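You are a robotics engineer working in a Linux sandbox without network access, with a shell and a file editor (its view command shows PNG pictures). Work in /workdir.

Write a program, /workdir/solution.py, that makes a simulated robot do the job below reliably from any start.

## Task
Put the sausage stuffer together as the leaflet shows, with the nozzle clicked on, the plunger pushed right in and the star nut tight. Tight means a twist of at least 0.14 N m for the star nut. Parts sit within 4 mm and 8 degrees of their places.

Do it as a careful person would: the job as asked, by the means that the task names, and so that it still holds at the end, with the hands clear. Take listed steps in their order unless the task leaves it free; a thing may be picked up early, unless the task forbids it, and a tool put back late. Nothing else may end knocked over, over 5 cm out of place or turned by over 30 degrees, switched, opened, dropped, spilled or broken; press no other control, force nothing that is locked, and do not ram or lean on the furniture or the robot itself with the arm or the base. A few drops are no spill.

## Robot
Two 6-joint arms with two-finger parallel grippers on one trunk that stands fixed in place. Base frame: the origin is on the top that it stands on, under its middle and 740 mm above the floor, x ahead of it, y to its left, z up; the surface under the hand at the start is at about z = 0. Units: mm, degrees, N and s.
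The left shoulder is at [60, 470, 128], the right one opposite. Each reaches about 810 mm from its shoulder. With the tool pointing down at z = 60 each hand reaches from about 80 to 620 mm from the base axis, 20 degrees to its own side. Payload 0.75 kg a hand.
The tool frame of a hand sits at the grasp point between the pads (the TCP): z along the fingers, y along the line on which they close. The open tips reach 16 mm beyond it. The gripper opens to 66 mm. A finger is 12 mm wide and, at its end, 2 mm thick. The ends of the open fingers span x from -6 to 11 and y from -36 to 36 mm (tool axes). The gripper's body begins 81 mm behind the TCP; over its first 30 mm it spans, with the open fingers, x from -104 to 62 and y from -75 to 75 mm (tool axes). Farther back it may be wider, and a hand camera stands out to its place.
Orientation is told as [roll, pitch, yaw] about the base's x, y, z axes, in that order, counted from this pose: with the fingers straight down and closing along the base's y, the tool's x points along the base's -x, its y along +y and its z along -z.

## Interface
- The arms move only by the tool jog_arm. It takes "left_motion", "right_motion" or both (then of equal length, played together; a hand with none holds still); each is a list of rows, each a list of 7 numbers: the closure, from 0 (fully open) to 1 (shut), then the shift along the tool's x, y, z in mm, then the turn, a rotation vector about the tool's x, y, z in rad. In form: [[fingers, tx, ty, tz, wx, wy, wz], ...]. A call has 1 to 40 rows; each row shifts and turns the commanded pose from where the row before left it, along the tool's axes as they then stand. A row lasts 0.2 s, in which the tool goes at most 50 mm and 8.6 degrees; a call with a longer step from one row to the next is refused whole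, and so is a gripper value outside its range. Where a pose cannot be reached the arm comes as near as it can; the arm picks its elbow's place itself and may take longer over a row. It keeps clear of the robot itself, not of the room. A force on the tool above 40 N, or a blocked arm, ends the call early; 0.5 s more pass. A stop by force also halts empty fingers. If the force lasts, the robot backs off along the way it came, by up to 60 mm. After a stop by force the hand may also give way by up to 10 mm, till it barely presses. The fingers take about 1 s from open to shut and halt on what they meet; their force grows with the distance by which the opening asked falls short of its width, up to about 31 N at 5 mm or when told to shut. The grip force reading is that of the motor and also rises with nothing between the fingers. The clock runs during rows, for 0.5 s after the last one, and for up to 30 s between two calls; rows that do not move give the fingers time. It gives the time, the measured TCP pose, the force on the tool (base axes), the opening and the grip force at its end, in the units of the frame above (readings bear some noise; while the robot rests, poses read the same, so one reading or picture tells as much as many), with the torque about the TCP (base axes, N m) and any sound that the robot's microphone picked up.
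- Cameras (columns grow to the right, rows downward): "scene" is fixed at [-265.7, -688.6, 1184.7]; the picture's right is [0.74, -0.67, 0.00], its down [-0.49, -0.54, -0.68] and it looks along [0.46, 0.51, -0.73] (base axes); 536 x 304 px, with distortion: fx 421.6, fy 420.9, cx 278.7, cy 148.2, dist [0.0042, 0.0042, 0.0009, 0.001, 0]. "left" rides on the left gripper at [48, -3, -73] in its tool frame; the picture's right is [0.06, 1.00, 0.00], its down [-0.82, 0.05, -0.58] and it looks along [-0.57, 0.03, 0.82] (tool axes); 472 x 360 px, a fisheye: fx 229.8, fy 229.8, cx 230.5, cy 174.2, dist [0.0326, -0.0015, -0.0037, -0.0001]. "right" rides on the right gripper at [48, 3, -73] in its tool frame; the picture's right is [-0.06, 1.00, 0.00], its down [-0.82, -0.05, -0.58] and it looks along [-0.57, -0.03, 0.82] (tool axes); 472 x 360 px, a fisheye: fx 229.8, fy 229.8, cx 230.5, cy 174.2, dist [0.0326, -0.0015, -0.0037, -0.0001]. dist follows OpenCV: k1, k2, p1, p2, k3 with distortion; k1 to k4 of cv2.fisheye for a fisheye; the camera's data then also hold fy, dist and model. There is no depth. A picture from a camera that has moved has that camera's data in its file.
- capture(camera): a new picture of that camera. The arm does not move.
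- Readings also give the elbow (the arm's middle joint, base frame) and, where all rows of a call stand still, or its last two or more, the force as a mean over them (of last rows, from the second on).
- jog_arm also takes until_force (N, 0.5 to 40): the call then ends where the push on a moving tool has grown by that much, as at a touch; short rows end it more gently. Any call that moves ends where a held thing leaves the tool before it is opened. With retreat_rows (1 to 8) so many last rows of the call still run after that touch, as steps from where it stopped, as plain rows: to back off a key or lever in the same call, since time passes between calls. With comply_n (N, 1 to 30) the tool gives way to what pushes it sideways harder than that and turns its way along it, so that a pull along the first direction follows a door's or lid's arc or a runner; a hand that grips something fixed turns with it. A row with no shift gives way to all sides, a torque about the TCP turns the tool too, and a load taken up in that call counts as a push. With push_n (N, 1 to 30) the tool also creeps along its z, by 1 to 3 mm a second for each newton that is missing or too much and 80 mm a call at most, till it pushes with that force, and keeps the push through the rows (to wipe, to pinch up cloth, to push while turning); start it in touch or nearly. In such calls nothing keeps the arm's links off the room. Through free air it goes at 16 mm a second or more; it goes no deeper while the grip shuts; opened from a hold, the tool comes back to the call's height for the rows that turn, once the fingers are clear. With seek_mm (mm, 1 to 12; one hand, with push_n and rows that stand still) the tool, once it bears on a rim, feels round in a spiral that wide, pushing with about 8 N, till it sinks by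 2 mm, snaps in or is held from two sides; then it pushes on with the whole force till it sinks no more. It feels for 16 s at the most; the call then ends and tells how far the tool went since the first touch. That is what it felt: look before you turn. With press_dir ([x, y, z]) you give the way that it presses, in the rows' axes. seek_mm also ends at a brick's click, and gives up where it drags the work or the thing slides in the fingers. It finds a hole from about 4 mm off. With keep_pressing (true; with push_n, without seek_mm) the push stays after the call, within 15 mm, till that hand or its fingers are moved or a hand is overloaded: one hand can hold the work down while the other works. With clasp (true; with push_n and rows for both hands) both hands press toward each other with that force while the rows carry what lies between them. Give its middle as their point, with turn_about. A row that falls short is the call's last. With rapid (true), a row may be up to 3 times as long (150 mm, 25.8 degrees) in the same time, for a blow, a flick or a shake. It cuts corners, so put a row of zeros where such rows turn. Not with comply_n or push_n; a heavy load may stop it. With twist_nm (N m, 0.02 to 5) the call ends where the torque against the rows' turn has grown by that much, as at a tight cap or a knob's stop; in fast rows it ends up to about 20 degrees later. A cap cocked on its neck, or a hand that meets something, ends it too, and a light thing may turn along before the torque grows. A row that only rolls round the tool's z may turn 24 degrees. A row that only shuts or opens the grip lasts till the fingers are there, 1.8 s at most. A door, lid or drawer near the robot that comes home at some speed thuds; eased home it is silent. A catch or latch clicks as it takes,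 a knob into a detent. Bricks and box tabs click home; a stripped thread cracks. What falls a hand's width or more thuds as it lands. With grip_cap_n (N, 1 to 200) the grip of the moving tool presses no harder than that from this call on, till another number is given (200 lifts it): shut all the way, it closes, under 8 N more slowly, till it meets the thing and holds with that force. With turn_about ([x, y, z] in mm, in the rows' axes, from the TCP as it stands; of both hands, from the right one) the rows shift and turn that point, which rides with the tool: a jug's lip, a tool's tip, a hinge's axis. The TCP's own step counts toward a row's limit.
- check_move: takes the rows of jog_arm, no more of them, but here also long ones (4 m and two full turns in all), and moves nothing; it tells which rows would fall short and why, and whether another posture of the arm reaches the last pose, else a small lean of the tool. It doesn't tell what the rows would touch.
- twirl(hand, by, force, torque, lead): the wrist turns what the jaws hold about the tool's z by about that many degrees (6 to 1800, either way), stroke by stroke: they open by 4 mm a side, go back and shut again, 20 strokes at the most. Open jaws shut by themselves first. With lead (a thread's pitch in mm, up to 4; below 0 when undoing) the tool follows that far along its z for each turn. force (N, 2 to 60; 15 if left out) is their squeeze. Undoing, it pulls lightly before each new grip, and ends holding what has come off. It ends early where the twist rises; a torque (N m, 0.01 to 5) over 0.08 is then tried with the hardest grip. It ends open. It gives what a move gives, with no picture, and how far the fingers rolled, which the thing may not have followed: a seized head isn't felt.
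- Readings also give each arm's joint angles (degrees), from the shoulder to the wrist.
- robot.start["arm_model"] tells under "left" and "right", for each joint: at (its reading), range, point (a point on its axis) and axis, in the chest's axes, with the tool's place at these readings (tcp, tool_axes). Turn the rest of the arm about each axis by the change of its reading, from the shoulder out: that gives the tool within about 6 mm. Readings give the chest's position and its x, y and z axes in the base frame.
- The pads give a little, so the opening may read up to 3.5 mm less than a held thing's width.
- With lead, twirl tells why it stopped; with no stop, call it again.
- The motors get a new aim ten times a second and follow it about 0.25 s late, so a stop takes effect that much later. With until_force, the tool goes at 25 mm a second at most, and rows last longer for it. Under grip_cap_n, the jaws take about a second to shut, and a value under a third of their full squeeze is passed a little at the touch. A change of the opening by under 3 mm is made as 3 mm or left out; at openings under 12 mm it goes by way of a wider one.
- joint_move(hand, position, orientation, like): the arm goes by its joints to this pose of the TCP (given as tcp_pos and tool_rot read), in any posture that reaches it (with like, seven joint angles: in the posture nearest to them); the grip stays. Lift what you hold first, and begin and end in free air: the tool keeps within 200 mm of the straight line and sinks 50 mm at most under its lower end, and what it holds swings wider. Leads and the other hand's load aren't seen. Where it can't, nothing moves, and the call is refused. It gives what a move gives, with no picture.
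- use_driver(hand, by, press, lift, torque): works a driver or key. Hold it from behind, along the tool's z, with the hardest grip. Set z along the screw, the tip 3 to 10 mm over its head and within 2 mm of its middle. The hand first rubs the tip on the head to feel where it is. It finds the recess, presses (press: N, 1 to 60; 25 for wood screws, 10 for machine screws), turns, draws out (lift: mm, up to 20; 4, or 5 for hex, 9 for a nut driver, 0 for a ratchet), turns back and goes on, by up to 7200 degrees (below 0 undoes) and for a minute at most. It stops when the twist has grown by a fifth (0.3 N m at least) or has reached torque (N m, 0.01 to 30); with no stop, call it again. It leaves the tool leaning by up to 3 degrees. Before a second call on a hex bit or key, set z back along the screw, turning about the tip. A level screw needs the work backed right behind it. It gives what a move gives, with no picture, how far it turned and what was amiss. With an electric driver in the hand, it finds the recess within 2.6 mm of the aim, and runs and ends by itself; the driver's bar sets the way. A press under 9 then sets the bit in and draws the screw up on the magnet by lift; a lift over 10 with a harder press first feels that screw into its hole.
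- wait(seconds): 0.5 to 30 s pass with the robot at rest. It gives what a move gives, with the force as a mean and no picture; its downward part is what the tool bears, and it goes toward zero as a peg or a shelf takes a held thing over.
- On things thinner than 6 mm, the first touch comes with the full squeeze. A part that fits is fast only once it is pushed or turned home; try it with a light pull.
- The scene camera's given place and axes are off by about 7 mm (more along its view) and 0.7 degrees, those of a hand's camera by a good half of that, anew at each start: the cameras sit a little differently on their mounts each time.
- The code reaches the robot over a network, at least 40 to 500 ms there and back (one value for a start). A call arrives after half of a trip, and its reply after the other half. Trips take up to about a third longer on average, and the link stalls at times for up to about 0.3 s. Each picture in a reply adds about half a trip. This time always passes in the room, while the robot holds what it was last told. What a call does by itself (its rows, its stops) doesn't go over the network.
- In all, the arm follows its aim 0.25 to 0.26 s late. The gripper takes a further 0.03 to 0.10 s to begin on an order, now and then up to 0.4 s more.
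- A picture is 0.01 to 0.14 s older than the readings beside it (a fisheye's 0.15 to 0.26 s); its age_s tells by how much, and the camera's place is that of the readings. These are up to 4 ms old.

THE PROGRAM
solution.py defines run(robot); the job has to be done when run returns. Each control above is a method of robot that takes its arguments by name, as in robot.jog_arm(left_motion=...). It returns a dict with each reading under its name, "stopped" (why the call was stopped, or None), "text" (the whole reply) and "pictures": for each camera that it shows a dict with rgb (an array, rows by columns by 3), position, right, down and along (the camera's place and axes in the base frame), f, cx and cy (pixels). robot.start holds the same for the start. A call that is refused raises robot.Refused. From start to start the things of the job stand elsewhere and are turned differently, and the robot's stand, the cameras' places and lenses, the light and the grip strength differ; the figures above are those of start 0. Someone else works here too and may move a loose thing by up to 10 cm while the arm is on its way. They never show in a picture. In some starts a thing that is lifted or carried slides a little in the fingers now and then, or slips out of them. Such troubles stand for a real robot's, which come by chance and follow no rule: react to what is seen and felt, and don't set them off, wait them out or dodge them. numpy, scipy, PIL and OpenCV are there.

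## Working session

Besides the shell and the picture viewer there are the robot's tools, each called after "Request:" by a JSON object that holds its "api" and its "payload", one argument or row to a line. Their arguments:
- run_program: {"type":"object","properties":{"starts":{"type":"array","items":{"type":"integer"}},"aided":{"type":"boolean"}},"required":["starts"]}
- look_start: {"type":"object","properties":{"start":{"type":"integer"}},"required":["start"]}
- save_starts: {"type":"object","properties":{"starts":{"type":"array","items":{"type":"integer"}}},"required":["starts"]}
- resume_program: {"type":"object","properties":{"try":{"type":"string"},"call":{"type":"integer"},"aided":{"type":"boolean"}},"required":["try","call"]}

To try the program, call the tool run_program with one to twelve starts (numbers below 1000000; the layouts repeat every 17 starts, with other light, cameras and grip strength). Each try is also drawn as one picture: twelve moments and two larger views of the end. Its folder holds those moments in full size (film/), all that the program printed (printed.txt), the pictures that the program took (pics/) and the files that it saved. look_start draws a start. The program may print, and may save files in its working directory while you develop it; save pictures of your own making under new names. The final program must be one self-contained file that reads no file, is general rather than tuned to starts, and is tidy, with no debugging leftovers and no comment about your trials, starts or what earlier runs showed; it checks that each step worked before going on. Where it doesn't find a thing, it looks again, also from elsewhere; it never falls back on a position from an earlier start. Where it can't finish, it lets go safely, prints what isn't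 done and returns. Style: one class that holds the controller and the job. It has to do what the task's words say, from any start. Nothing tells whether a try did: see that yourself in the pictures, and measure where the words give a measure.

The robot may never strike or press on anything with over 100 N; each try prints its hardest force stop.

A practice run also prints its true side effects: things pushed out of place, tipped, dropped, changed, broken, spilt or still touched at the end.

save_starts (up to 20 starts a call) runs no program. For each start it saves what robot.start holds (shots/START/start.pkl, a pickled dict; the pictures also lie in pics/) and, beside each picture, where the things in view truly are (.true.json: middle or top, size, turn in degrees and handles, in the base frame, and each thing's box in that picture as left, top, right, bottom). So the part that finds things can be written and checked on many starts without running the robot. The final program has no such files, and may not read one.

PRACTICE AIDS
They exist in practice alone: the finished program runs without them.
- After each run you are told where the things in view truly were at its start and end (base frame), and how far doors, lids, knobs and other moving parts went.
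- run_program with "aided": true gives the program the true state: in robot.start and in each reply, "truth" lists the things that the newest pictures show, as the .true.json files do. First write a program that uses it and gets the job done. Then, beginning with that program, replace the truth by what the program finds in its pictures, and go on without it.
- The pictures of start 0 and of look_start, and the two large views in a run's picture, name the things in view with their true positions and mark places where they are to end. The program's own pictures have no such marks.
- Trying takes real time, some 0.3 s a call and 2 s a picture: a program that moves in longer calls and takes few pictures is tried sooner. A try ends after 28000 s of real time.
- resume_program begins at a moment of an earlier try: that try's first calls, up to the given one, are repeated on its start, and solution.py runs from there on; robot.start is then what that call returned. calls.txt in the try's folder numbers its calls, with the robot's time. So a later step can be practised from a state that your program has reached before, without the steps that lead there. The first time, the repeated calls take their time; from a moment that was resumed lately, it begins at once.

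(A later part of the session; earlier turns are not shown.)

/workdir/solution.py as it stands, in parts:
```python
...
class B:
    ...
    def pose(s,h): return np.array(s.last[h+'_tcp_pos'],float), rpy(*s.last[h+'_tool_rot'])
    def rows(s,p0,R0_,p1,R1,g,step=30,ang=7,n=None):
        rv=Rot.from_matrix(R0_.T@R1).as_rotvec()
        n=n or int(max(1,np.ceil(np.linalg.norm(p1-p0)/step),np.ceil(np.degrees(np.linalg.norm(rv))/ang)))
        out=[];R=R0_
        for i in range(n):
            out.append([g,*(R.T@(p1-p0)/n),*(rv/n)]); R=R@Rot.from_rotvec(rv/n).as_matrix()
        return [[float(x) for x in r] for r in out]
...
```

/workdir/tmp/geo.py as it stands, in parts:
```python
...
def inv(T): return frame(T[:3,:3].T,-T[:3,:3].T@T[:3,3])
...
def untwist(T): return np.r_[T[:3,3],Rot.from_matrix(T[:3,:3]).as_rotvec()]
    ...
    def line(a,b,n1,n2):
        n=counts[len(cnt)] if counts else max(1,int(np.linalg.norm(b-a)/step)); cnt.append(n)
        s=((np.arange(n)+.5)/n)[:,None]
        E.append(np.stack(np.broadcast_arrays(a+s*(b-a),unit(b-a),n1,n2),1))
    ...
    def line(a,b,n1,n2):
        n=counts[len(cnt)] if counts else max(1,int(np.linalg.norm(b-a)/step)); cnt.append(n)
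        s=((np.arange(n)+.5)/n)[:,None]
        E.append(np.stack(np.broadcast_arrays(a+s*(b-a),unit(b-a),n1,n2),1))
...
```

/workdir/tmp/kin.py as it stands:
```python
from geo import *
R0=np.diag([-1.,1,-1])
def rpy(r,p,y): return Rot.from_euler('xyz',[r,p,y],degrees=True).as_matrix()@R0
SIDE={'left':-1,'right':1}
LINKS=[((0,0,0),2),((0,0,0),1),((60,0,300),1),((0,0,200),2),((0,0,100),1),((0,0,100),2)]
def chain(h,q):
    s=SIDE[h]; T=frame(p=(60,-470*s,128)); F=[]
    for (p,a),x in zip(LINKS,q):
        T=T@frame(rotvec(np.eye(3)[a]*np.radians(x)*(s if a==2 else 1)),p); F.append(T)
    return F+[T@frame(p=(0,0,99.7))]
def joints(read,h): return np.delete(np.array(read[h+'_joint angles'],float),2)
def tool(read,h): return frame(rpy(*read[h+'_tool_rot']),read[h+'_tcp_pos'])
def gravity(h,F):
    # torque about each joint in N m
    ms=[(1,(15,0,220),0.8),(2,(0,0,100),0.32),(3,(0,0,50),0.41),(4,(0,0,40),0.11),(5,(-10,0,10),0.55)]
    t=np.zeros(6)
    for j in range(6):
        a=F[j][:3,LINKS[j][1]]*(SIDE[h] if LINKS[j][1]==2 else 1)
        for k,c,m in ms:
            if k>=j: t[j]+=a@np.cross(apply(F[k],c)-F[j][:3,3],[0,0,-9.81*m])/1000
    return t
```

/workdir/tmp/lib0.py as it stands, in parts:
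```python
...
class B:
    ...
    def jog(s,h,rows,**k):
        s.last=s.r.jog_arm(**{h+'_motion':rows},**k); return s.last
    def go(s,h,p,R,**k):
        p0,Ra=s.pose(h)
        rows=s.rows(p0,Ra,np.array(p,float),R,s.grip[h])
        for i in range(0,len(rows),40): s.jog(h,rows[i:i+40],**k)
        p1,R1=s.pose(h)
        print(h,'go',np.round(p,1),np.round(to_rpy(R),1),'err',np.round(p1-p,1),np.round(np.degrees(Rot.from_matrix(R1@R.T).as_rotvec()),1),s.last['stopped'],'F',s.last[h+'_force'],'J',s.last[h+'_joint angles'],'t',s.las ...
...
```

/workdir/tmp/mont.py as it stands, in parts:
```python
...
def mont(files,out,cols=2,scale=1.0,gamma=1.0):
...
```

```bash
cd /workdir; head -80 runs/006_start0/printed.txt | cut -c1-150 | sed 's/  */ /g' | awk -F'->' '{print $2 ? $2 : $0}' | cut -d']' -f2-4 | cut -c1-80
```

```text
 [0. 0. 0.] err [ 5.3 -0.4 -1.3] [-0.2 -0. 0.2
 [ 0. 0. 45.] err [2.2 0.7 0.6] [ 0. 0. -0.1
 at [ 3.1 1.6 -0.1] [ 0.1 -0.1 -0. ] [-7.9, -6.8, -1.5
 at [3.4 1.8 0.2] [ 0.1 -0.1 0.1] [-5.9, -4.1, -0.9
 at [3.5 1.9 0.2] [ 0.2 -0.2 0.1] [-6.6, -6.3, -2.1
 at [4.4 1.5 1.2] [ 0.2 -0.2 -0. ] [-8.1, -8.2, -2.0
 at [4.4 1.6 1.2] [ 0.2 -0.2 0.1] [-5.8, -6.4, -0.7
 at [5.9 1.3 1.7] [ 0.4 -0.4 0. ] [-8.3, -8.1, -2.1
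 at [6.1 1.4 2.2] [ 0.4 -0.4 0.1] [-8.2, -7.7, -2.9
 at [6.3 1.5 1.6] [ 0.4 -0.4 0.1] [-8.0, -8.3, -2.6
 at [6.9 1.6 2.2] [ 0.4 -0.4 0.1] [-8.7, -8.0, -1.8
 at [6.8 1.6 0.1] [ 0.3 -0.3 0.1] [3.9, 4.2, 2.2
 at [ 6.6 1.4 -0.4] [ 0.2 -0.2 0.1] [4.9, 5.0, 2.2
 at [ 6.2 1.2 -1. ] [ 0.1 -0.1 0.1] [4.5, 4.5, 1.8
 at [ 5.1 -0.1 -6.6] [-0.2 0.2 0.1] [7.2, 6.8, 2.2
 at [ 4.1 0.9 -6.5] [-0.2 0.2 0.1] [6.8, 6.1, 1.3
 at [ 3.3 0.3 -9.8] [-0.5 0.5 0.1] [8.8, 9.0, 0.6
 at [ 2.4 -0.4 -10.9] [-0.6 0.6 0.1] [10.3, 10.6, 1.2
 at [ 1.4 -0.9 -11.2] [-0.6 0.6 0.1] [10.7, 11.7, 2.2
 at [ 0.3 0. -11.6] [-0.6 0.6 0.1] [9.4, 9.4, 1.9
 at [ -0.1 0.1 -12. ] [-0.6 0.6 0.1] [8.8, 10.8, 0.5
 at [ -2.1 0.5 -11.8] [-0.6 0.6 0.1] [10.5, 11.0, 1.4
 at [ -2.6 0.7 -12. ] [-0.6 0.6 0.1] [10.1, 9.5, 0.4
 at [ -4.2 0.3 -12.1] [-0.6 0.6 0.1] [9.3, 9.1, 0.8
 at [ -4.3 0.3 -12. ] [-0.6 0.6 0.1] [9.0, 8.8, 0.3
 at [ -4.3 0.3 -11.8] [-0.6 0.6 0.1] [3.7, 2.6, -1.4
 at [ -4.1 0.3 -10.2] [-0.6 0.6 0.1] [-2.0, -2.1, -2.7
 at [-2.8 0.9 -6.3] [-0.2 0.2 0.1] [-4.5, -3.5, -1.9
 at [-1.6 1. -3.3] [-0.1 0.1 0.1] [-4.7, -5.5, -2.1
 at [-0.1 1.1 -0.5] [ 0.1 -0.1 0.1] [-6.4, -6.5, -2.5

 at [0.7 2.1 1.6] [ 0.4 -0.4 0.1] [-8.5, -7.2, -2.1
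 at [1.5 2.8 0.9] [ 0.4 -0.4 0.1] [-8.2, -8.0, -1.4
 at [1.5 2.8 1.1] [ 0.4 -0.4 0.1] [-8.3, -8.0, -2.7
 at [2.3 3.6 1.3] [ 0.3 -0.3 0.1] [-8.1, -8.7, -2.4
 at [1.9 4.1 1.5] [ 0.3 -0.3 0.1] [-5.1, -5.7, -0.7
 at [1.8 5.7 2.1] [ 0.4 -0.4 0.1] [-8.3, -9.0, -3.1
 at [1.2 6.3 1.8] [ 0.4 -0.4 0.1] [-7.4, -7.6, -2.0
 at [1.7 7.6 1. ] [ 0.4 -0.4 0.1] [-7.8, -8.0, -2.6
 at [1.4 8.1 1.4] [ 0.4 -0.4 0.1] [-2.6, -2.5, 0.2
 at [1.2 8.1 0.6] [ 0.3 -0.3 0.1] [4.6, 3.8, 2.3
 at [ 1.1 7.8 -0.4] [ 0.2 -0.2 0.1] [4.4, 4.3, 1.7
 at [ 1.4 7. -1. ] [ 0.2 -0.2 0.1] [5.1, 4.5, 1.2
 at [ 0.9 5.9 -4.8] [-0.1 0.1 0.1] [7.2, 7.2, 1.0
 at [ 1.4 4.9 -4.9] [-0.1 0.1 0.1] [2.7, 3.0, -1.5
 at [ 1.6 4. -6.4] [-0.3 0.3 0.1] [7.9, 8.4, 0.9
 at [ 1.6 2.7 -9.6] [-0.4 0.6 0.1] [9.1, 9.6, 1.7
 at [ 1.6 1.2 -11.9] [-0.5 0.6 0.1] [10.5, 10.4, 0.9
 at [ 1.6 1.2 -11.8] [-0.5 0.6 0.1] [9.0, 10.2, 1.6
 at [ 1.6 0.1 -12.3] [-0.5 0.6 0.1] [9.7, 9.6, 0.6
 at [ 1.6 0. -12.1] [-0.5 0.6 0.1] [9.7, 9.2, 0.8
 at [ 1.5 -1.9 -11.8] [-0.6 0.7 0.1] [9.5, 9.6, 1.4
 at [ 1.4 -3.6 -11.2] [-0.6 0.7 0.1] [10.3, 10.0, 0.9
 at [ 1.4 -3.6 -11. ] [-0.5 0.6 0.1] [2.6, 2.9, -1.8
 at [ 1.4 -3.6 -10.8] [-0.5 0.6 0.1] [4.9, 5.5, 0.7
 at [ 1.6 -3.6 -10.1] [-0.5 0.6 0.1] [-1.9, -2.0, -3.6
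 at [ 1.4 -3.2 -9.8] [-0.4 0.6 0.1] [-1.8, -2.5, -3.1
 at [ 2.1 -1.7 -3.6] [-0.1 0.2 -0. ] [-4.8, -6.5, -2.9
 at [ 1.1 -0.5 -2.3] [ 0. 0.1 -0. ] [-5.1, -4.9, -1.5

 at [ 0.9 -0.3 -0.9] [-0.1 0.2 -0. ] [-6.3, -6.1, -3.3
 at [ 0.9 -0.3 -0.8] [-0.1 0.2 -0. ] [-6.1, -6.0, -2.8
 at [1.2 0.5 3.9] [0.1 0. 0. ] [-8.0, -8.4, -2.2
 at [1.2 0.5 3.9] [0.1 0. 0. ] [-0.5, -0.8, 0.8
 at [0.7 0. 4. ] [ 0. 0.1 -0. ] [-5.8, -5.8, -1.6
 at [1.6 0.6 7.1] [ 0.2 -0.1 0. ] [-7.4, -8.6, -2.6
 at [1.6 0.7 7.6] [ 0.2 -0.1 0. ] [-5.8, -6.5, -2.3
 at [1.4 0.5 7.7] [0.1 0. 0. ] [-6.1, -5.9, -1.3
 at [1.4 0.5 7.7] [0.1 0. 0. ] [1.2, 0.4, 0.6
 at [1.4 0.5 7.6] [0.1 0. 0. ] [-5.5, -6.2, -1.5
 at [1.5 0.6 7.7] [0.1 0. 0. ] [-4.9, -5.4, -1.5
 at [1.6 0.8 7.6] [0.1 0. 0. ] [-3.4, -4.7, -0.2
 at [2. 1.5 5.4] [ 0.3 -0.1 0. ] [3.8, 2.6, 2.6
 at [2. 1.4 5.1] [ 0.3 -0.1 0. ] [-1.9, -3.0, 0.0
 at [2.2 1.6 5. ] [ 0.4 -0.2 0. ] [0.0, 0.5, 1.1
 at [2.5 1.8 4.7] [ 0.4 -0.3 0. ] [0.5, 0.5, 1.9
 at [2.5 1.7 2.3] [ 0.4 -0.2 0. ] [3.0, 2.6, 2.5
 at [2.4 1.5 0.7] [ 0.4 -0.2 0. ] [3.0, 3.6, 2.7
 at [ 2.2 1.5 -0.9] [ 0.3 -0.1 0. ] [3.4, 3.9, 2.0
 at [ 2.2 1.5 -1.1] [ 0.3 -0.1 0. ] [-1.5, -2.2, -0.2
```

```bash
cd /workdir; (cat tmp/geo.py; tail -n +2 tmp/kin.py; tail -n +4 tmp/lib0.py; cat <<'E'
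import pickle
def jacobian(h,q):
    F=chain(h,q); p=F[-1][:3,3]; J=[]
    for j in range(6):
        a=F[j][:3,LINKS[j][1]]*(SIDE[h] if LINKS[j][1]==2 else 1)
        J.append(np.r_[np.cross(a,p-F[j][:3,3]),a])
    return np.array(J).T
def refine(h,q,T):
    for _ in range(4):
        C=chain(h,q)[-1]; e=np.r_[T[:3,3]-C[:3,3],Rot.from_matrix(T[:3,:3]@C[:3,:3].T).as_rotvec()]
        q=q+np.degrees(np.linalg.solve(jacobian(h,q),e))
    return q
def run(robot):
    b=B(robot); h='right'; log=[]
    b.go('left',[300,400,300],rpy(0,0,0))
    b.go(h,[450,-80,130.],rpy(0,0,45))
    qm=lambda: refine(h,joints(b.last,h),tool(b.last,h))
    qc=qm()
    for j in range(6):
        for s in [1]*8+[-1]*18+[1]*12:
            q2=qc.copy(); q2[j]+=s*(0.15 if j<3 else .3)
            d=untwist(inv(chain(h,qc)[-1])@chain(h,q2)[-1]); qc=q2
            b.jog(h,[[0,*map(float,d)]])
            q=qm(); w=np.r_[b.last[h+'_force'],np.array(b.last[h+'_torque'])*1000]
            log.append((j,qc.copy(),q,jacobian(h,q).T@w/1000))
    pickle.dump(log,open('id.pkl','wb'))
E
) > solution.py
```

```text
(no output)
```

Request:
{"api": "run_program", "payload": {
  "starts": [0]
}}

```text
start 0: the program ran to its end; ended at 185 s after 230 calls; force stops 0; side effects: none; picture: runs/007_start0/film.png
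truly, at the start (base frame, mm): stuffer barrel middle [273.0, 259.0, 42.0], turned 10.0 degrees; plunger middle [308.0, -132.0, 33.0], turned -83.0 degrees; stuffer lever middle [570.0, -306.0, 8.0], turned -90.0 degrees; sausage nozzle middle [446.0, 379.0, 30.0], turned -141.0 degrees; star nut middle [448.0, 276.0, 11.0], turned 154.0 degrees; plunger rest middle [307.0, -124.0, 14.0], turned -83.0 degrees; barrel rest middle [269.0, 260.0, 15.0], turned -80.0 degrees; nozzle rest middle [444.0, 374.0, 13.0], turned -121.0 degrees; lever rest middle [561.0, -272.0, 8.0], turned 180.0 degrees; leaflet middle [703.0, 117.0, 133.0], turned -89.0 degrees
truly, at the end (base frame, mm): stuffer barrel middle [273.0, 259.0, 42.0], turned 10.0 degrees; plunger middle [308.0, -132.0, 33.0], turned -83.0 degrees; stuffer lever middle [570.0, -306.0, 8.0], turned -90.0 degrees; sausage nozzle middle [446.0, 379.0, 30.0], turned -141.0 degrees; star nut middle [448.0, 276.0, 11.0], turned 154.0 degrees; plunger rest middle [307.0, -124.0, 14.0], turned -83.0 degrees; lever rest middle [561.0, -272.0, 8.0], turned 180.0 degrees; leaflet middle [703.0, 117.0, 133.0], turned -89.0 degrees; barrel rest middle [269.0, 260.0, 15.0], turned -80.0 degrees; nozzle rest middle [444.0, 374.0, 13.0], turned -121.0 degrees
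left go [300 400 300] [0. 0. 0.] err [ 5.3 -0.4 -1.3] [-0.2 -0.   0.2] None F [4.3, -1.3, 2.0] J [15.9, -18.2, 0.0, 95.3, 0.2, 102.8, 16.1] t 2.2
right go [450. -80. 130.] [ 0.  0. 45.] err [2.2 0.9 0.7] [ 0.1 -0.1 -0.1] None F [-7.5, -7.4, -2.1] J [44.9, 45.3, 0.0, 38.2, 0.0, 96.3, -0.1] t 4.2
```

```bash
cd /workdir; cat > tmp/plot.py <<'E'
import numpy as np,cv2
COL=[(200,0,0),(0,0,220),(0,150,0),(0,140,200),(180,0,180),(90,90,90)]
def panel(series,title='',w=420,h=260,x=None):
    im=np.full((h,w,3),255,np.uint8); Y=np.concatenate([np.ravel(s) for s in series]); lo,hi=np.nanmin(Y),np.nanmax(Y)+1e-9
    for t in np.linspace(lo,hi,5):
        y=int(h-15-(t-lo)/(hi-lo)*(h-35)); cv2.line(im,(40,y),(w,y),(225,225,225)); cv2.putText(im,'%.2f'%t,(0,y+3),0,.33,(0,0,0))
    for s,c in zip(series,COL):
        X=np.arange(len(s)) if x is None else np.array(x); X=(X-X.min())/(np.ptp(X)+1e-9)
        P=np.c_[42+X*(w-50),h-15-(np.array(s)-lo)/(hi-lo)*(h-35)].astype(np.int32)
        cv2.polylines(im,[P],False,c,1,cv2.LINE_AA)
        for p in P: cv2.circle(im,tuple(p),2,c,-1)
    cv2.putText(im,title,(45,12),0,.45,(0,0,0)); return im
E
python3 - <<'E'
import sys; sys.path.insert(0,'tmp')
from plot import *; from mont import mont; import pickle
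L=pickle.load(open('runs/007_start0/id.pkl','rb'))
ims=[]
for j in range(6):
    a=[l for l in L if l[0]==j]; qc=np.array([l[1] for l in a]); q=np.array([l[2] for l in a]); t=np.array([l[3] for l in a])
    ims.append(panel([qc[:,j]-qc[0,j],q[:,j]-qc[0,j],t[:,j]*(.25 if j<3 else 2)],f'J{j} cmd blue, meas red, tau*{.25 if j<3 else 2} green'))
    print(j,np.round(np.ptp(q,axis=0),2))
mont(ims,'tmp/a.png',3)
E
```

```text
0 [2.42 0.19 1.01 0.   0.94 0.3 ]
1 [0.07 1.66 1.45 0.1  1.06 0.34]
2 [0.07 0.75 1.97 0.   1.32 0.12]
3 [0.06 0.31 1.54 4.92 1.1  0.21]
4 [0.07 0.33 1.74 0.11 5.64 0.12]
5 [0.06 0.26 1.18 0.14 0.89 5.1 ]
```

View /workdir/tmp/a.png

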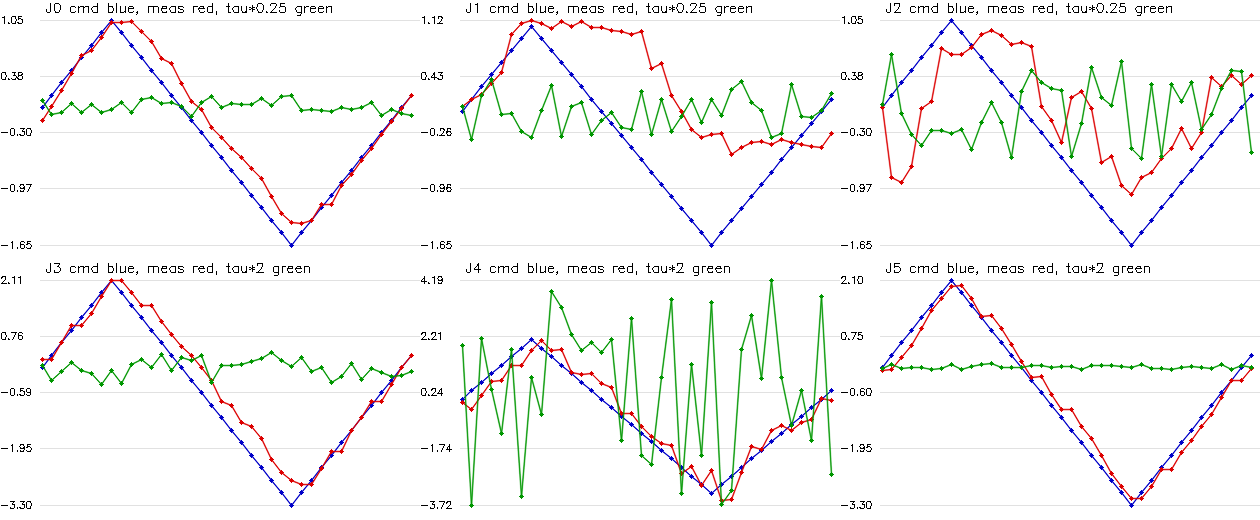

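```bash
cd /workdir; python3 - <<'E'
s=open('solution.py').read()
s=s[:s.index('def run(robot)')]
open('tmp/lib1.py','w').write(s)
s+='''
def run(robot):
    b=B(robot); h='right'; log=[]
    b.go('left',[300,400,300],rpy(0,0,0))
    b.go(h,[450,-80,130.],rpy(0,0,45))
    qm=lambda: refine(h,joints(b.last,h),tool(b.last,h))
    q0=qm()
    def show(t): print(t,np.round(qm()-q0,2),b.last[h+'_tcp_pos'],b.last[h+'_force'],b.last[h+'_torque'],b.last['time_s'])
    for i in range(5): b.last=robot.wait(seconds=1); show('wait')
    for i in range(8): b.jog(h,[[0]*7]); show('zero')
    for i in range(4): b.jog(h,[[0]*7]*10); show('zero10')
    for i in range(8): b.jog(h,[[0,0,0,0,0,0,.005]]); show('roll')
    for i in range(4): b.jog(h,[[0,0,0,0,0,0,-.005]]+[[0]*7]*5); show('roll+pad')
    for k in range(2):
      for i in range(6): b.jog(h,[[0,0,0,.5,0,0,0]]*10); show('down5')
      for i in range(6): b.jog(h,[[0,0,0,-.5,0,0,0]]*10); show('up5')
'''
open('solution.py','w').write(s)
E
```

```text
(no output)
```

Request:
{"api": "run_program", "payload": {
  "starts": [0],
  "aided": true
}}

```text
start 0: the program ran to its end; ended at 104 s after 55 calls; force stops 0; side effects: none; picture: runs/008_start0/film.png
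truly, at the start (base frame, mm): stuffer barrel middle [273.0, 259.0, 42.0], turned 10.0 degrees; plunger middle [308.0, -132.0, 33.0], turned -83.0 degrees; stuffer lever middle [570.0, -306.0, 8.0], turned -90.0 degrees; sausage nozzle middle [446.0, 379.0, 30.0], turned -141.0 degrees; star nut middle [448.0, 276.0, 11.0], turned 154.0 degrees; plunger rest middle [307.0, -124.0, 14.0], turned -83.0 degrees; barrel rest middle [269.0, 260.0, 15.0], turned -80.0 degrees; nozzle rest middle [444.0, 374.0, 13.0], turned -121.0 degrees; lever rest middle [561.0, -272.0, 8.0], turned 180.0 degrees; leaflet middle [703.0, 117.0, 133.0], turned -89.0 degrees
truly, at the end (base frame, mm): stuffer barrel middle [273.0, 259.0, 42.0], turned 10.0 degrees; plunger middle [308.0, -132.0, 33.0], turned -83.0 degrees; stuffer lever middle [570.0, -306.0, 8.0], turned -90.0 degrees; sausage nozzle middle [446.0, 379.0, 30.0], turned -141.0 degrees; star nut middle [448.0, 276.0, 11.0], turned 154.0 degrees; plunger rest middle [307.0, -124.0, 14.0], turned -83.0 degrees; lever rest middle [561.0, -272.0, 8.0], turned 180.0 degrees; leaflet middle [703.0, 117.0, 133.0], turned -89.0 degrees; nozzle rest middle [444.0, 374.0, 13.0], turned -121.0 degrees; barrel rest middle [269.0, 260.0, 15.0], turned -80.0 degrees
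5.7, 6.1, 1.8] [-0.09, 0.08, 0.0] 44.8
down5 [-0.    0.03  2.99  0.11 -2.33  1.3 ] [452.0, -78.6, 115.0] [7.9, 6.6, 1.9] [-0.12, 0.06, 0.0] 47.4
down5 [ 0.02  0.01  3.68  0.11 -3.09  1.33] [452.2, -78.1, 111.6] [7.3, 5.9, 1.7] [-0.13, 0.08, -0.01] 50.0
down5 [ 0.   -0.01  5.35  0.12 -4.34  1.31] [451.5, -79.0, 103.1] [7.9, 8.2, 0.6] [-0.08, 0.1, -0.02] 52.6
down5 [ 0.03 -0.03  6.11  0.12 -5.08  1.33] [451.3, -78.8, 99.3] [1.4, 1.3, 0.1] [-0.07, 0.04, 0.02] 55.1
down5 [ 0.03 -0.15  7.42  0.12 -6.37  1.33] [451.3, -78.8, 93.6] [7.6, 7.4, 0.8] [-0.1, 0.09, 0.01] 57.7
up5 [ 0.02 -0.18  6.93  0.12 -5.75  1.32] [451.1, -79.2, 96.5] [-4.1, -2.6, -2.7] [0.05, -0.1, -0.03] 60.3
up5 [ 0.01 -0.18  6.2   0.12 -4.82  1.32] [450.6, -79.7, 100.3] [-2.1, -2.3, -2.1] [0.05, -0.1, 0.0] 62.9
up5 [ 0.02 -0.2   4.71  0.12 -3.61  1.33] [451.1, -79.1, 108.3] [-4.1, -4.5, -2.7] [0.07, -0.1, 0.02] 65.5
up5 [ 0.04 -0.27  3.59  0.11 -2.52  1.35] [450.9, -79.1, 114.8] [-5.1, -5.2, -1.5] [0.09, -0.1, -0.02] 68.0
up5 [ 0.03 -0.27  2.44  0.11 -1.47  1.34] [450.9, -79.2, 120.8] [-4.9, -5.4, -2.8] [0.1, -0.05, 0.0] 70.6
up5 [ 0.07 -0.35  1.63  0.11 -0.58  1.28] [450.2, -79.4, 125.8] [-6.1, -4.7, -2.8] [0.1, -0.11, -0.02] 73.2
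down5 [ 0.07 -0.2   1.95  0.1  -1.35  1.28] [451.4, -78.2, 122.7] [5.3, 5.2, 2.1] [-0.07, 0.08, -0.05] 75.8
down5 [ 0.07 -0.31  3.54  0.11 -2.44  1.28] [450.6, -79.0, 115.4] [2.8, 2.6, -0.7] [-0.03, 0.03, 0.01] 78.4
down5 [ 0.06 -0.25  4.18  0.11 -3.34  1.27] [451.4, -78.3, 111.5] [6.1, 5.3, 2.7] [-0.08, 0.09, 0.0] 81.0
down5 [ 0.05 -0.24  4.99  0.11 -4.05  1.25] [451.4, -78.5, 107.2] [5.1, 4.5, 0.8] [-0.1, 0.1, -0.02] 83.5
down5 [ 0.06 -0.28  5.87  0.11 -5.1   1.27] [451.8, -77.9, 102.9] [6.0, 5.5, 2.2] [-0.08, 0.08, 0.03] 86.1
down5 [ 0.09 -0.31  6.71  0.1  -6.    1.3 ] [451.8, -77.5, 98.9] [5.0, 4.4, 1.7] [-0.08, 0.07, -0.04] 88.7
up5 [ 0.04 -0.47  7.4   0.12 -5.83  1.24] [450.1, -79.9, 96.8] [-2.6, -2.8, -3.4] [0.1, -0.09, -0.04] 91.2
up5 [ 0.06 -0.54  6.16  0.11 -4.82  1.26] [450.5, -79.2, 104.0] [-4.4, -3.7, -2.6] [0.08, -0.06, -0.02] 93.8
up5 [ 0.07 -0.52  5.06  0.11 -3.74  1.27] [450.4, -79.2, 109.5] [-5.2, -4.3, -2.4] [0.11, -0.11, 0.02] 96.4
up5 [ 0.06 -0.48  3.56  0.11 -2.38  1.27] [450.5, -79.2, 117.0] [-6.4, -6.1, -2.8] [0.1, -0.09, -0.01] 99.2
up5 [ 0.08 -0.54  2.78  0.1  -1.85  1.29] [450.8, -78.7, 121.6] [3.0, 2.1, 1.0] [0.02, -0.04, 0.0] 101.8
up5 [ 0.08 -0.45  1.13  0.1  -0.38  1.29] [450.7, -78.8, 129.4] [-7.3, -8.0, -2.4] [0.06, -0.11, 0.0] 104.4
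```

```bash
cd /workdir; cat $(ls -d runs/* | tail -1)/printed.txt | sed 's/  */ /g' | head -32
```

```text
left go [300 400 300] [0. 0. 0.] err [ 4.6 -0.2 -1.3] [-0.3 -0.1 -0. ] None F [4.2, -1.6, 2.2] J [15.8, -18.4, 0.0, 95.5, 0.3, 102.8, 15.8] t 2.3
right go [450. -80. 130.] [ 0. 0. 45.] err [2.9 1.8 0.9] [ 0.2 -0.2 -0.2] None F [-5.1, -5.5, -0.7] J [44.9, 45.6, 0.0, 37.6, 0.0, 96.5, 0.1] t 4.3
wait [-0.01 0.11 -0.17 -0. -0.04 -0.01] [453.4, -77.8, 130.7] [-3.1, -3.3, -0.7] [-0.12, 0.04, 0.02] 5.9
wait [ 0. 0.13 -0.19 -0. -0.04 0. ] [453.4, -77.7, 130.6] [-3.6, -1.9, -0.1] [-0.09, 0.05, -0.02] 7.5
wait [ 0. 0.18 -0.22 -0. -0.06 0. ] [453.5, -77.6, 130.3] [-2.4, -1.4, 0.4] [-0.11, 0.01, -0.01] 9.1
wait [ 0.01 0.2 -0.24 -0. -0.06 0.01] [453.5, -77.5, 130.2] [-2.1, -2.0, 0.5] [-0.07, 0.01, -0.05] 10.6
wait [ 0. 0.08 0.03 -0. -0.31 0. ] [453.6, -77.5, 130.0] [-3.1, -1.5, -0.1] [-0.05, 0.04, -0.06] 12.2
zero [ 0. 0.08 0.03 -0. -0.31 0. ] [453.6, -77.5, 130.0] [-2.1, -2.3, -0.1] [-0.1, 0.03, -0.01] 13.0
zero [ 0. 0.07 0.06 -0. -0.33 0. ] [453.6, -77.5, 129.9] [-1.3, -2.8, -0.6] [-0.06, 0.04, -0.01] 13.7
zero [ 0. 0.13 -0.02 -0. -0.3 0. ] [453.7, -77.4, 129.8] [-2.5, -2.5, 0.3] [-0.1, 0.04, -0.02] 14.5
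zero [ 0. 0.27 -0.3 -0. -0.08 0. ] [453.7, -77.4, 129.8] [-3.6, -2.7, 0.2] [-0.1, 0.0, 0.01] 15.3
zero [-0.02 0.24 -0.24 -0. -0.1 -0.02] [453.8, -77.6, 129.8] [-1.8, -2.0, -0.2] [-0.06, 0.03, -0.03] 16.1
zero [-0.02 0.24 -0.21 -0. -0.13 -0.02] [453.8, -77.6, 129.7] [-2.0, -1.1, -1.0] [-0.07, 0.0, 0.01] 16.9
zero [-0.02 0.24 -0.21 -0. -0.13 -0.02] [453.8, -77.6, 129.7] [-1.5, -2.4, -0.5] [-0.09, -0.01, -0.04] 17.6
zero [-0.02 0.23 -0.18 -0. -0.15 -0.02] [453.8, -77.6, 129.6] [-1.1, -1.8, -0.2] [-0.1, 0.04, -0.04] 18.4
zero10 [-0.02 0.28 -0.24 -0. -0.15 -0.02] [453.9, -77.5, 129.4] [-1.3, -0.8, 0.4] [-0.02, 0.01, -0.01] 21.0
zero10 [ 0. 0.25 -0.15 -0. -0.19 0. ] [453.7, -77.4, 129.3] [-2.1, -0.5, 0.2] [-0.07, 0.0, 0.0] 23.6
zero10 [-0.01 0.27 -0.18 -0. -0.19 -0.01] [453.8, -77.4, 129.2] [-1.3, -1.2, -0.8] [-0.04, 0.02, -0.03] 26.2
zero10 [-0.01 0.26 -0.13 -0. -0.24 -0.01] [453.8, -77.4, 129.0] [-1.4, -1.8, -0.3] [-0.04, 0.0, 0.0] 28.7
roll [ 0. 0.28 -0.15 0. -0.04 0. ] [453.3, -77.8, 128.9] [-5.3, -4.6, -1.9] [0.07, -0.06, -0.01] 29.5
roll [ 0.01 0.29 -0.19 0. 0.3 0.41] [452.5, -78.5, 129.1] [-3.4, -4.3, -1.6] [0.02, 0.0, -0.02] 30.4
roll [0.01 0.28 0. 0. 0.02 0.41] [452.8, -78.2, 128.2] [5.4, 5.1, 1.4] [-0.11, 0.06, 0.02] 31.2
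roll [-0. 0.42 0.38 0.01 -0.19 0.8 ] [452.6, -78.5, 124.9] [7.3, 7.1, 2.0] [-0.11, 0.06, -0.02] 32.0
roll [-0. 0.42 0.87 0.01 -0.49 1.3 ] [452.3, -78.8, 122.3] [8.6, 7.9, 2.1] [-0.1, 0.04, -0.02] 32.8
roll [ 0. 0.39 0.92 0.01 -0.51 1.3 ] [452.2, -78.8, 122.3] [3.8, 4.5, 0.4] [-0.04, 0.03, 0.01] 33.5
roll [ 0.01 0.32 1.03 0.02 -0.54 1.81] [452.0, -78.9, 122.5] [-1.0, -1.7, -0.4] [0.03, -0.12, 0.03] 34.3
roll [-0. 0.38 0.87 0.03 -0.35 2.2 ] [451.9, -79.1, 122.7] [-1.0, -1.9, -2.0] [0.08, -0.11, 0.0] 35.1
roll+pad [ 0.01 0.32 0.85 0.02 -0.27 1.91] [451.7, -79.2, 123.4] [2.5, 2.3, -0.8] [-0.03, -0.01, -0.01] 36.9
roll+pad [ 0.01 0.19 1.03 0.02 -0.42 1.91] [451.7, -79.2, 123.7] [2.4, 2.9, 0.5] [-0.08, 0.03, -0.01] 38.7
roll+pad [ 0.04 0.17 1.32 0.02 -0.59 1.74] [451.3, -79.2, 122.4] [8.2, 8.0, 2.0] [-0.08, 0.04, 0.02] 40.5
roll+pad [ 0.04 0.12 1.4 0.02 -0.62 1.44] [451.2, -79.3, 122.5] [7.6, 7.4, 1.3] [-0.04, 0.0, -0.04] 42.2
down5 [ 0.01 0.05 1.57 0.11 -1.13 1.42] [452.1, -78.4, 122.2] [5.7, 6.1, 1.8] [-0.09, 0.08, 0.0] 44.8
```

```bash
cd /workdir; (cat tmp/lib1.py; cat <<'E'
def run(robot):
    b=B(robot); h='right'; log=[]
    b.go('left',[300,400,300],rpy(0,0,0))
    qm=lambda: refine(h,joints(b.last,h),tool(b.last,h))
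    for k,(p,R) in enumerate((([450,-80,160.],rpy(0,-35,45)),([300,-230,130.],rpy(0,0,45)))):
      b.go(h,p,R)
      qc=qm()
      for j in (1,2,5):
        for s in [1]*10+[-1]*20+[1]*14:
            q2=qc.copy(); q2[j]+=s*(0.15 if j<3 else .3)
            d=untwist(inv(chain(h,qc)[-1])@chain(h,q2)[-1]); qc=q2
            b.jog(h,[[0,*map(float,d)]])
            q=qm(); w=np.r_[b.last[h+'_force'],np.array(b.last[h+'_torque'])*1000]
            log.append(((k,j),qc.copy(),q,w))
    pickle.dump(log,open('id.pkl','wb'))
E
) > solution.py
```

```text
(no output)
```

Request:
{"api": "run_program", "payload": {
  "starts": [0],
  "aided": true
}}

```text
start 0: the program ran to its end; ended at 214 s after 267 calls; force stops 0; side effects: none; picture: runs/009_start0/film.png
truly, at the start (base frame, mm): stuffer barrel middle [273.0, 259.0, 42.0], turned 10.0 degrees; plunger middle [308.0, -132.0, 33.0], turned -83.0 degrees; stuffer lever middle [570.0, -306.0, 8.0], turned -90.0 degrees; sausage nozzle middle [446.0, 379.0, 30.0], turned -141.0 degrees; star nut middle [448.0, 276.0, 11.0], turned 154.0 degrees; plunger rest middle [307.0, -124.0, 14.0], turned -83.0 degrees; barrel rest middle [269.0, 260.0, 15.0], turned -80.0 degrees; nozzle rest middle [444.0, 374.0, 13.0], turned -121.0 degrees; lever rest middle [561.0, -272.0, 8.0], turned 180.0 degrees; leaflet middle [703.0, 117.0, 133.0], turned -89.0 degrees
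truly, at the end (base frame, mm): stuffer barrel middle [273.0, 259.0, 42.0], turned 10.0 degrees; plunger middle [308.0, -132.0, 33.0], turned -83.0 degrees; stuffer lever middle [570.0, -306.0, 8.0], turned -90.0 degrees; sausage nozzle middle [446.0, 379.0, 30.0], turned -141.0 degrees; star nut middle [448.0, 276.0, 11.0], turned 154.0 degrees; plunger rest middle [307.0, -124.0, 14.0], turned -83.0 degrees; lever rest middle [561.0, -272.0, 8.0], turned 180.0 degrees; nozzle rest middle [444.0, 374.0, 13.0], turned -121.0 degrees; barrel rest middle [269.0, 260.0, 15.0], turned -80.0 degrees
left go [300 400 300] [0. 0. 0.] err [ 4.6 -0.2 -1.3] [-0.3 -0.1 -0. ] None F [4.2, -1.6, 2.2] J [15.8, -18.4, 0.0, 95.5, 0.3, 102.8, 15.8] t 2.3
right go [450. -80. 160.] [  0. -35.  45.] err [ 3.1  0.4 -8. ] [-0.4  0.5 -0. ] None F [5.6, 4.9, 0.6] J [44.7, 18.5, 0.0, 86.4, 0.3, 40.8, -0.3] t 4.8
right go [ 300. -230.  130.] [ 0.  0. 45.] err [ 0.7  1.4 -1.9] [ 0.3 -0.4 -0. ] None F [4.0, 3.8, -0.9] J [45.2, -0.5, 0.0, 110.2, -0.1, 69.9, 0.2] t 110.5
```

```bash
cd /workdir; python3 - <<'E'
import sys,glob; sys.path.insert(0,'tmp')
from plot import *; from mont import mont; import pickle
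L=pickle.load(open(sorted(glob.glob('runs/*'))[-1]+'/id.pkl','rb'))
ims=[]
for k in (0,1):
  for j in (1,2,5):
    a=[l for l in L if l[0]==(k,j)]; qc=np.array([l[1] for l in a]); q=np.array([l[2] for l in a]); t=np.array([l[3] for l in a])
    ims.append(panel([(qc[:,j]-qc[0,j])*(j<3),q[:,1]-qc[0,1],q[:,2]-qc[0,2],q[:,4]-qc[0,4]],f'pose{k} J{j} cmd blue, sh red, elb green, pitch orange'))
    print(j,np.round(np.ptp(q,axis=0),2),np.round(q[0]))
mont(ims,'tmp/a.png',3)
E
```

```text
1 [0.19 1.28 0.7  0.64 1.   1.01] [45. 18. 87.  0. 41. -0.]
2 [0.07 0.4  2.73 0.43 0.93 0.44] [45. 18. 87.  0. 41. -0.]
5 [0.17 0.1  0.23 0.69 0.43 5.11] [45. 18. 88.  0. 41. -0.]
1 [0.07 1.76 0.76 0.01 0.68 0.07] [ 45.  -1. 111.  -0.  70.   0.]
2 [0.07 0.31 2.65 0.   0.67 0.07] [ 45.  -1. 110.  -0.  71.   0.]
5 [0.07 0.13 0.24 0.08 0.49 5.43] [ 45.  -0. 110.  -0.  70.   0.]
```

View /workdir/tmp/a.png

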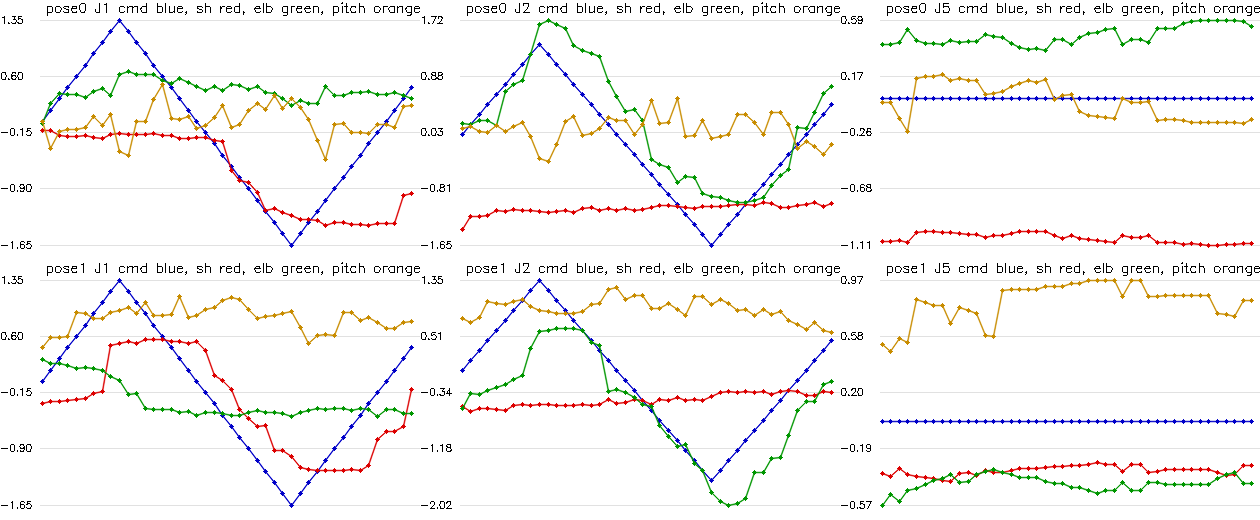

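```bash
cd /workdir; python3 - <<'E'
import pickle,json,glob,numpy as np
B=pickle.load(open('tmp/bases.pkl','rb')); print(type(B), list(B.items())[0] if isinstance(B,dict) else B[0])
for n in range(17):
    T={}
    for f in glob.glob(f'shots/{n}/pics/*.true.json'):
        d=json.load(open(f)); d=d if isinstance(d,list) else d.get('things',d)
        for t in d: T[t['name']]=t
    if n==0: print(T['leaflet'],T['star nut'])
    g=lambda k:'%4d %4d %4d'%(*T[k]['centre'][:2],[v for kk,v in T[k].items() if 'turn' in kk or 'yaw' in kk][0]) if k in T else '      ?       '
    print('%2d'%n,' | '.join(g(k) for k in('leaflet','star nut','stuffer lever','lever rest','plunger','barrel rest','nozzle rest')), [k for k in T if k not in('leaflet','star nut','stuffer lever','lever rest','plunger','barrel rest','nozzle rest','plunger rest','sausage nozzle','stuffer barrel')])
E
(cat tmp/lib1.py; cat <<'E'
def run(robot):
    b=B(robot)
    for h,s in(('left',1),('right',-1)):
      for p,R in (([100,s*160,60],rpy(0,0,-s*90)),([100,s*260,60],rpy(0,0,-s*90)),([110,s*100,60],rpy(0,0,-s*60)),([120,s*80,160],rpy(0,0,-s*90)),([60,s*200,160],rpy(0,0,-s*90))):
        p0,R0_=b.pose(h); rows=b.rows(p0,R0_,np.array(p,float),R,0,step=15,ang=4)
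        r=robot.check_move(**{h+'_motion':rows}); print(h,p,len(rows),r['text'][:400])
    print(r.keys())
E
) > solution.py
```

```text
<class 'dict'> (0, array([[-2.57264631e-02,  9.99669020e-01,  0.00000000e+00,
         4.35290490e+02],
       [-9.99669020e-01, -2.57264631e-02, -0.00000000e+00,
         4.10010318e+01],
       [-0.00000000e+00,  0.00000000e+00,  1.00000000e+00,
         0.00000000e+00],
       [ 0.00000000e+00,  0.00000000e+00,  0.00000000e+00,
         1.00000000e+00]]))
{'name': 'leaflet', 'centre': [703.0, 117.0, 133.0], 'size': [420.0, 193.0, 265.0], 'yaw': -89.0, 'tilt': 0, 'foot_top_z': [0.0, 265.0], 'box': [73, 217, 324, 368]} {'name': 'star nut', 'centre': [448.0, 276.0, 11.0], 'size': [32.0, 32.0, 22.0], 'yaw': 154.0, 'tilt': 0, 'foot_top_z': [0.0, 22.0], 'box': [279, 152, 300, 173]}
 0  703  117  -89 |  448  276  154 |  570 -306  -90 |  561 -272  180 |  308 -132  -83 |  269  260  -80 |  444  374 -121 []
 1  693  -14  -89 |  447  273   78 |  388 -239  -69 |  411 -235 -169 |  207  -64 -109 |  234  155  -60 |  289  348  -88 []
 2  691  198  -92 |  550  393 -100 |  455 -230 -106 |       ?        |  279  -96  -53 |  188  253  -60 |  330  397  -55 []
 3  681   48  -81 |  489  254 -128 |  434 -319  108 |  546 -272  175 |  296 -127  -96 |  267  121  -88 |  368  380  -79 []
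 4  608  157  -90 |  376  300   18 |  394 -205 -175 |  380 -290  180 |  123 -172 -117 |   96  159  -68 |  195  364  -88 []
 5  589  257  -82 |  377  412 -124 |  415 -196   88 |  430 -240 -180 |  250 -101  -94 |  143  215  -57 |  239  419 -125 ['meat basin']
 6  662   73  -83 |  458  276  172 |  480 -390 -141 |  551 -314 -167 |  223 -130 -115 |  220  174  -69 |  265  367 -121 []
 7       ?        |  547  420  -43 |  431 -126 -136 |       ?        |  199  -20  -66 |  223  212  -57 |  460  395 -126 []
 8       ?        |  512  366   94 |  487 -272  174 |       ?        |  308  -53  -78 |  222  272  -77 |  405  483  -61 []
 9  682  111  -86 |  473  284 -106 |  491 -247   20 |  467 -280 -169 |  244  -76  -96 |  281  241  -85 |  459  360  -93 []
10  673  120  -85 |  438  386 -140 |  443 -280  -60 |  505 -295 -154 |  184 -123  -52 |  246  193  -56 |  389  298  -62 []
11  655   57  -90 |  496  244 -123 |  496 -252   28 |  587 -239  147 |  191  -33  -88 |  255  231 -120 |  470  361  -65 []
12  644  251  -81 |  472  357   23 |  469 -169 -135 |       ?        |  230   51  -72 |  245  263  -71 |  403  418  -95 []
13  617   65  -96 |  366  203  171 |  454 -303 -104 |  418 -291  172 |  204 -159 -117 |  164  150  -76 |  327  355 -109 []
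14  702  117  -92 |  552  217 -127 |  554 -242  -91 |  506 -268 -179 |  290 -119  -95 |  259  218  -82 |  448  342  -69 []
15  601   15  -90 |  440  162   42 |  467 -201   87 |  380 -390  180 |  120 -192  -66 |  189   83 -112 |  138  232  -60 []
16       ?        |  445  368   71 |  462 -177   37 |  472 -216  171 |  241  -41  -67 |  194  203  -67 |  295  363 -126 []
```

Request:
{"api": "run_program", "payload": {
  "starts": [0],
  "aided": true
}}

```text
start 0: the program ran to its end; ended at 1 s after 10 calls; force stops 0; side effects: none; picture: runs/010_start0/film.png
truly, at the start (base frame, mm): stuffer barrel middle [273.0, 259.0, 42.0], turned 10.0 degrees; plunger middle [308.0, -132.0, 33.0], turned -83.0 degrees; stuffer lever middle [570.0, -306.0, 8.0], turned -90.0 degrees; sausage nozzle middle [446.0, 379.0, 30.0], turned -141.0 degrees; star nut middle [448.0, 276.0, 11.0], turned 154.0 degrees; plunger rest middle [307.0, -124.0, 14.0], turned -83.0 degrees; barrel rest middle [269.0, 260.0, 15.0], turned -80.0 degrees; nozzle rest middle [444.0, 374.0, 13.0], turned -121.0 degrees; lever rest middle [561.0, -272.0, 8.0], turned 180.0 degrees; leaflet middle [703.0, 117.0, 133.0], turned -89.0 degrees
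truly, at the end (base frame, mm): stuffer barrel middle [273.0, 259.0, 42.0], turned 10.0 degrees; plunger middle [308.0, -132.0, 33.0], turned -83.0 degrees; stuffer lever middle [570.0, -306.0, 8.0], turned -90.0 degrees; sausage nozzle middle [446.0, 379.0, 30.0], turned -141.0 degrees; star nut middle [448.0, 276.0, 11.0], turned 154.0 degrees; plunger rest middle [307.0, -124.0, 14.0], turned -83.0 degrees; barrel rest middle [269.0, 260.0, 15.0], turned -80.0 degrees; nozzle rest middle [444.0, 374.0, 13.0], turned -121.0 degrees; lever rest middle [561.0, -272.0, 8.0], turned 180.0 degrees; leaflet middle [703.0, 117.0, 133.0], turned -89.0 degrees
he robot's body; short by 3.0 mm and 1.0 degrees; no clear posture reaches the last pose from here; it does with the tool turned by [0.0, 15.0, 0.0] degrees about the base axes)
left [110, 100, 60] 19 left hand would fall short: row 16, 17, 18, 19 (row 16: the arm would meet the robot's body; short by 3.0 mm and 1.0 degrees; no clear posture reaches the last pose from here; it does with the tool turned by [-7.0, 13.0, 0.0] degrees about the base axes)
left [120, 80, 160] 23 left hand would fall short: row 20, 21, 22, 23 (row 20: the arm would meet the robot's body; short by 7.0 mm and 2.0 degrees; no clear posture reaches the last pose from here; it does with the tool turned by [0.0, 15.0, 0.0] degrees about the base axes)
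left [60, 200, 160] 23 left hand would fall short: row 18, 19, 20, 21, 22, 23 (row 18: the arm would meet the robot's body; short by 12.0 mm and 4.0 degrees; no clear posture reaches the last pose from here; it does with the tool turned by [0.0, 30.0, 0.0] degrees about the base axes)
right [100, -160, 60] 23 right hand would fall short: row 20, 21, 22, 23 (row 20: the arm would meet the robot's body; short by 6.0 mm and 1.0 degrees; no clear posture reaches the last pose from here; it does with the tool turned by [0.0, 15.0, 0.0] degrees about the base axes)
right [100, -260, 60] 24 right hand would fall short: row 24 (row 24: the arm would meet the robot's body; short by 14.0 mm and 4.0 degrees; no clear posture reaches the last pose from here; it does with the tool turned by [-11.0, 11.0, 0.0] degrees about the base axes)
right [110, -100, 60] 20 right hand would fall short: row 18, 19, 20 (row 18: the arm would meet the robot's body; short by 15.0 mm and 3.0 degrees; no clear posture reaches the last pose from here; it does with the tool turned by [-4.0, 14.0, 0.0] degrees about the base axes)
right [120, -80, 160] 23 right hand would fall short: row 20, 21, 22, 23 (row 20: the arm would meet the robot's body; short by 4.0 mm and 1.0 degrees; no clear posture reaches the last pose from here; it does with the tool turned by [0.0, 15.0, 0.0] degrees about the base axes)
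right [60, -200, 160] 23 right hand would fall short: row 18, 19, 20, 21, 22, 23 (row 18: the arm would meet the robot's body; short by 10.0 mm and 3.0 degrees; no clear posture reaches the last pose from here; it does with the tool turned by [0.0, 30.0, 1.0] degrees about the base axes)
dict_keys(['stopped', 'text', 'right hand would fall short', 'truth', 'pictures'])
```

```bash
cd /workdir; head -c 2000 $(ls -d runs/* | tail -1)/printed.txt
```

```text
left [100, 160, 60] 23 left hand would fall short: row 20, 21, 22, 23 (row 20: the arm would meet the robot's body; short by 8.0 mm and 2.0 degrees; no clear posture reaches the last pose from here; it does with the tool turned by [0.0, 15.0, 0.0] degrees about the base axes)
left [100, 260, 60] 23 left hand would fall short: row 22, 23 (row 22: the arm would meet the robot's body; short by 3.0 mm and 1.0 degrees; no clear posture reaches the last pose from here; it does with the tool turned by [0.0, 15.0, 0.0] degrees about the base axes)
left [110, 100, 60] 19 left hand would fall short: row 16, 17, 18, 19 (row 16: the arm would meet the robot's body; short by 3.0 mm and 1.0 degrees; no clear posture reaches the last pose from here; it does with the tool turned by [-7.0, 13.0, 0.0] degrees about the base axes)
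left [120, 80, 160] 23 left hand would fall short: row 20, 21, 22, 23 (row 20: the arm would meet the robot's body; short by 7.0 mm and 2.0 degrees; no clear posture reaches the last pose from here; it does with the tool turned by [0.0, 15.0, 0.0] degrees about the base axes)
left [60, 200, 160] 23 left hand would fall short: row 18, 19, 20, 21, 22, 23 (row 18: the arm would meet the robot's body; short by 12.0 mm and 4.0 degrees; no clear posture reaches the last pose from here; it does with the tool turned by [0.0, 30.0, 0.0] degrees about the base axes)
right [100, -160, 60] 23 right hand would fall short: row 20, 21, 22, 23 (row 20: the arm would meet the robot's body; short by 6.0 mm and 1.0 degrees; no clear posture reaches the last pose from here; it does with the tool turned by [0.0, 15.0, 0.0] degrees about the base axes)
right [100, -260, 60] 24 right hand would fall short: row 24 (row 24: the arm would meet the robot's body; short by 14.0 mm and 4.0 degrees; no clear posture reaches the last pose from here; it does with the tool turned by [-11.0, 11.0, 0.0] degrees about the base axes)
right [110, -100, 60] 20 right hand would fall short: row 18, 
```

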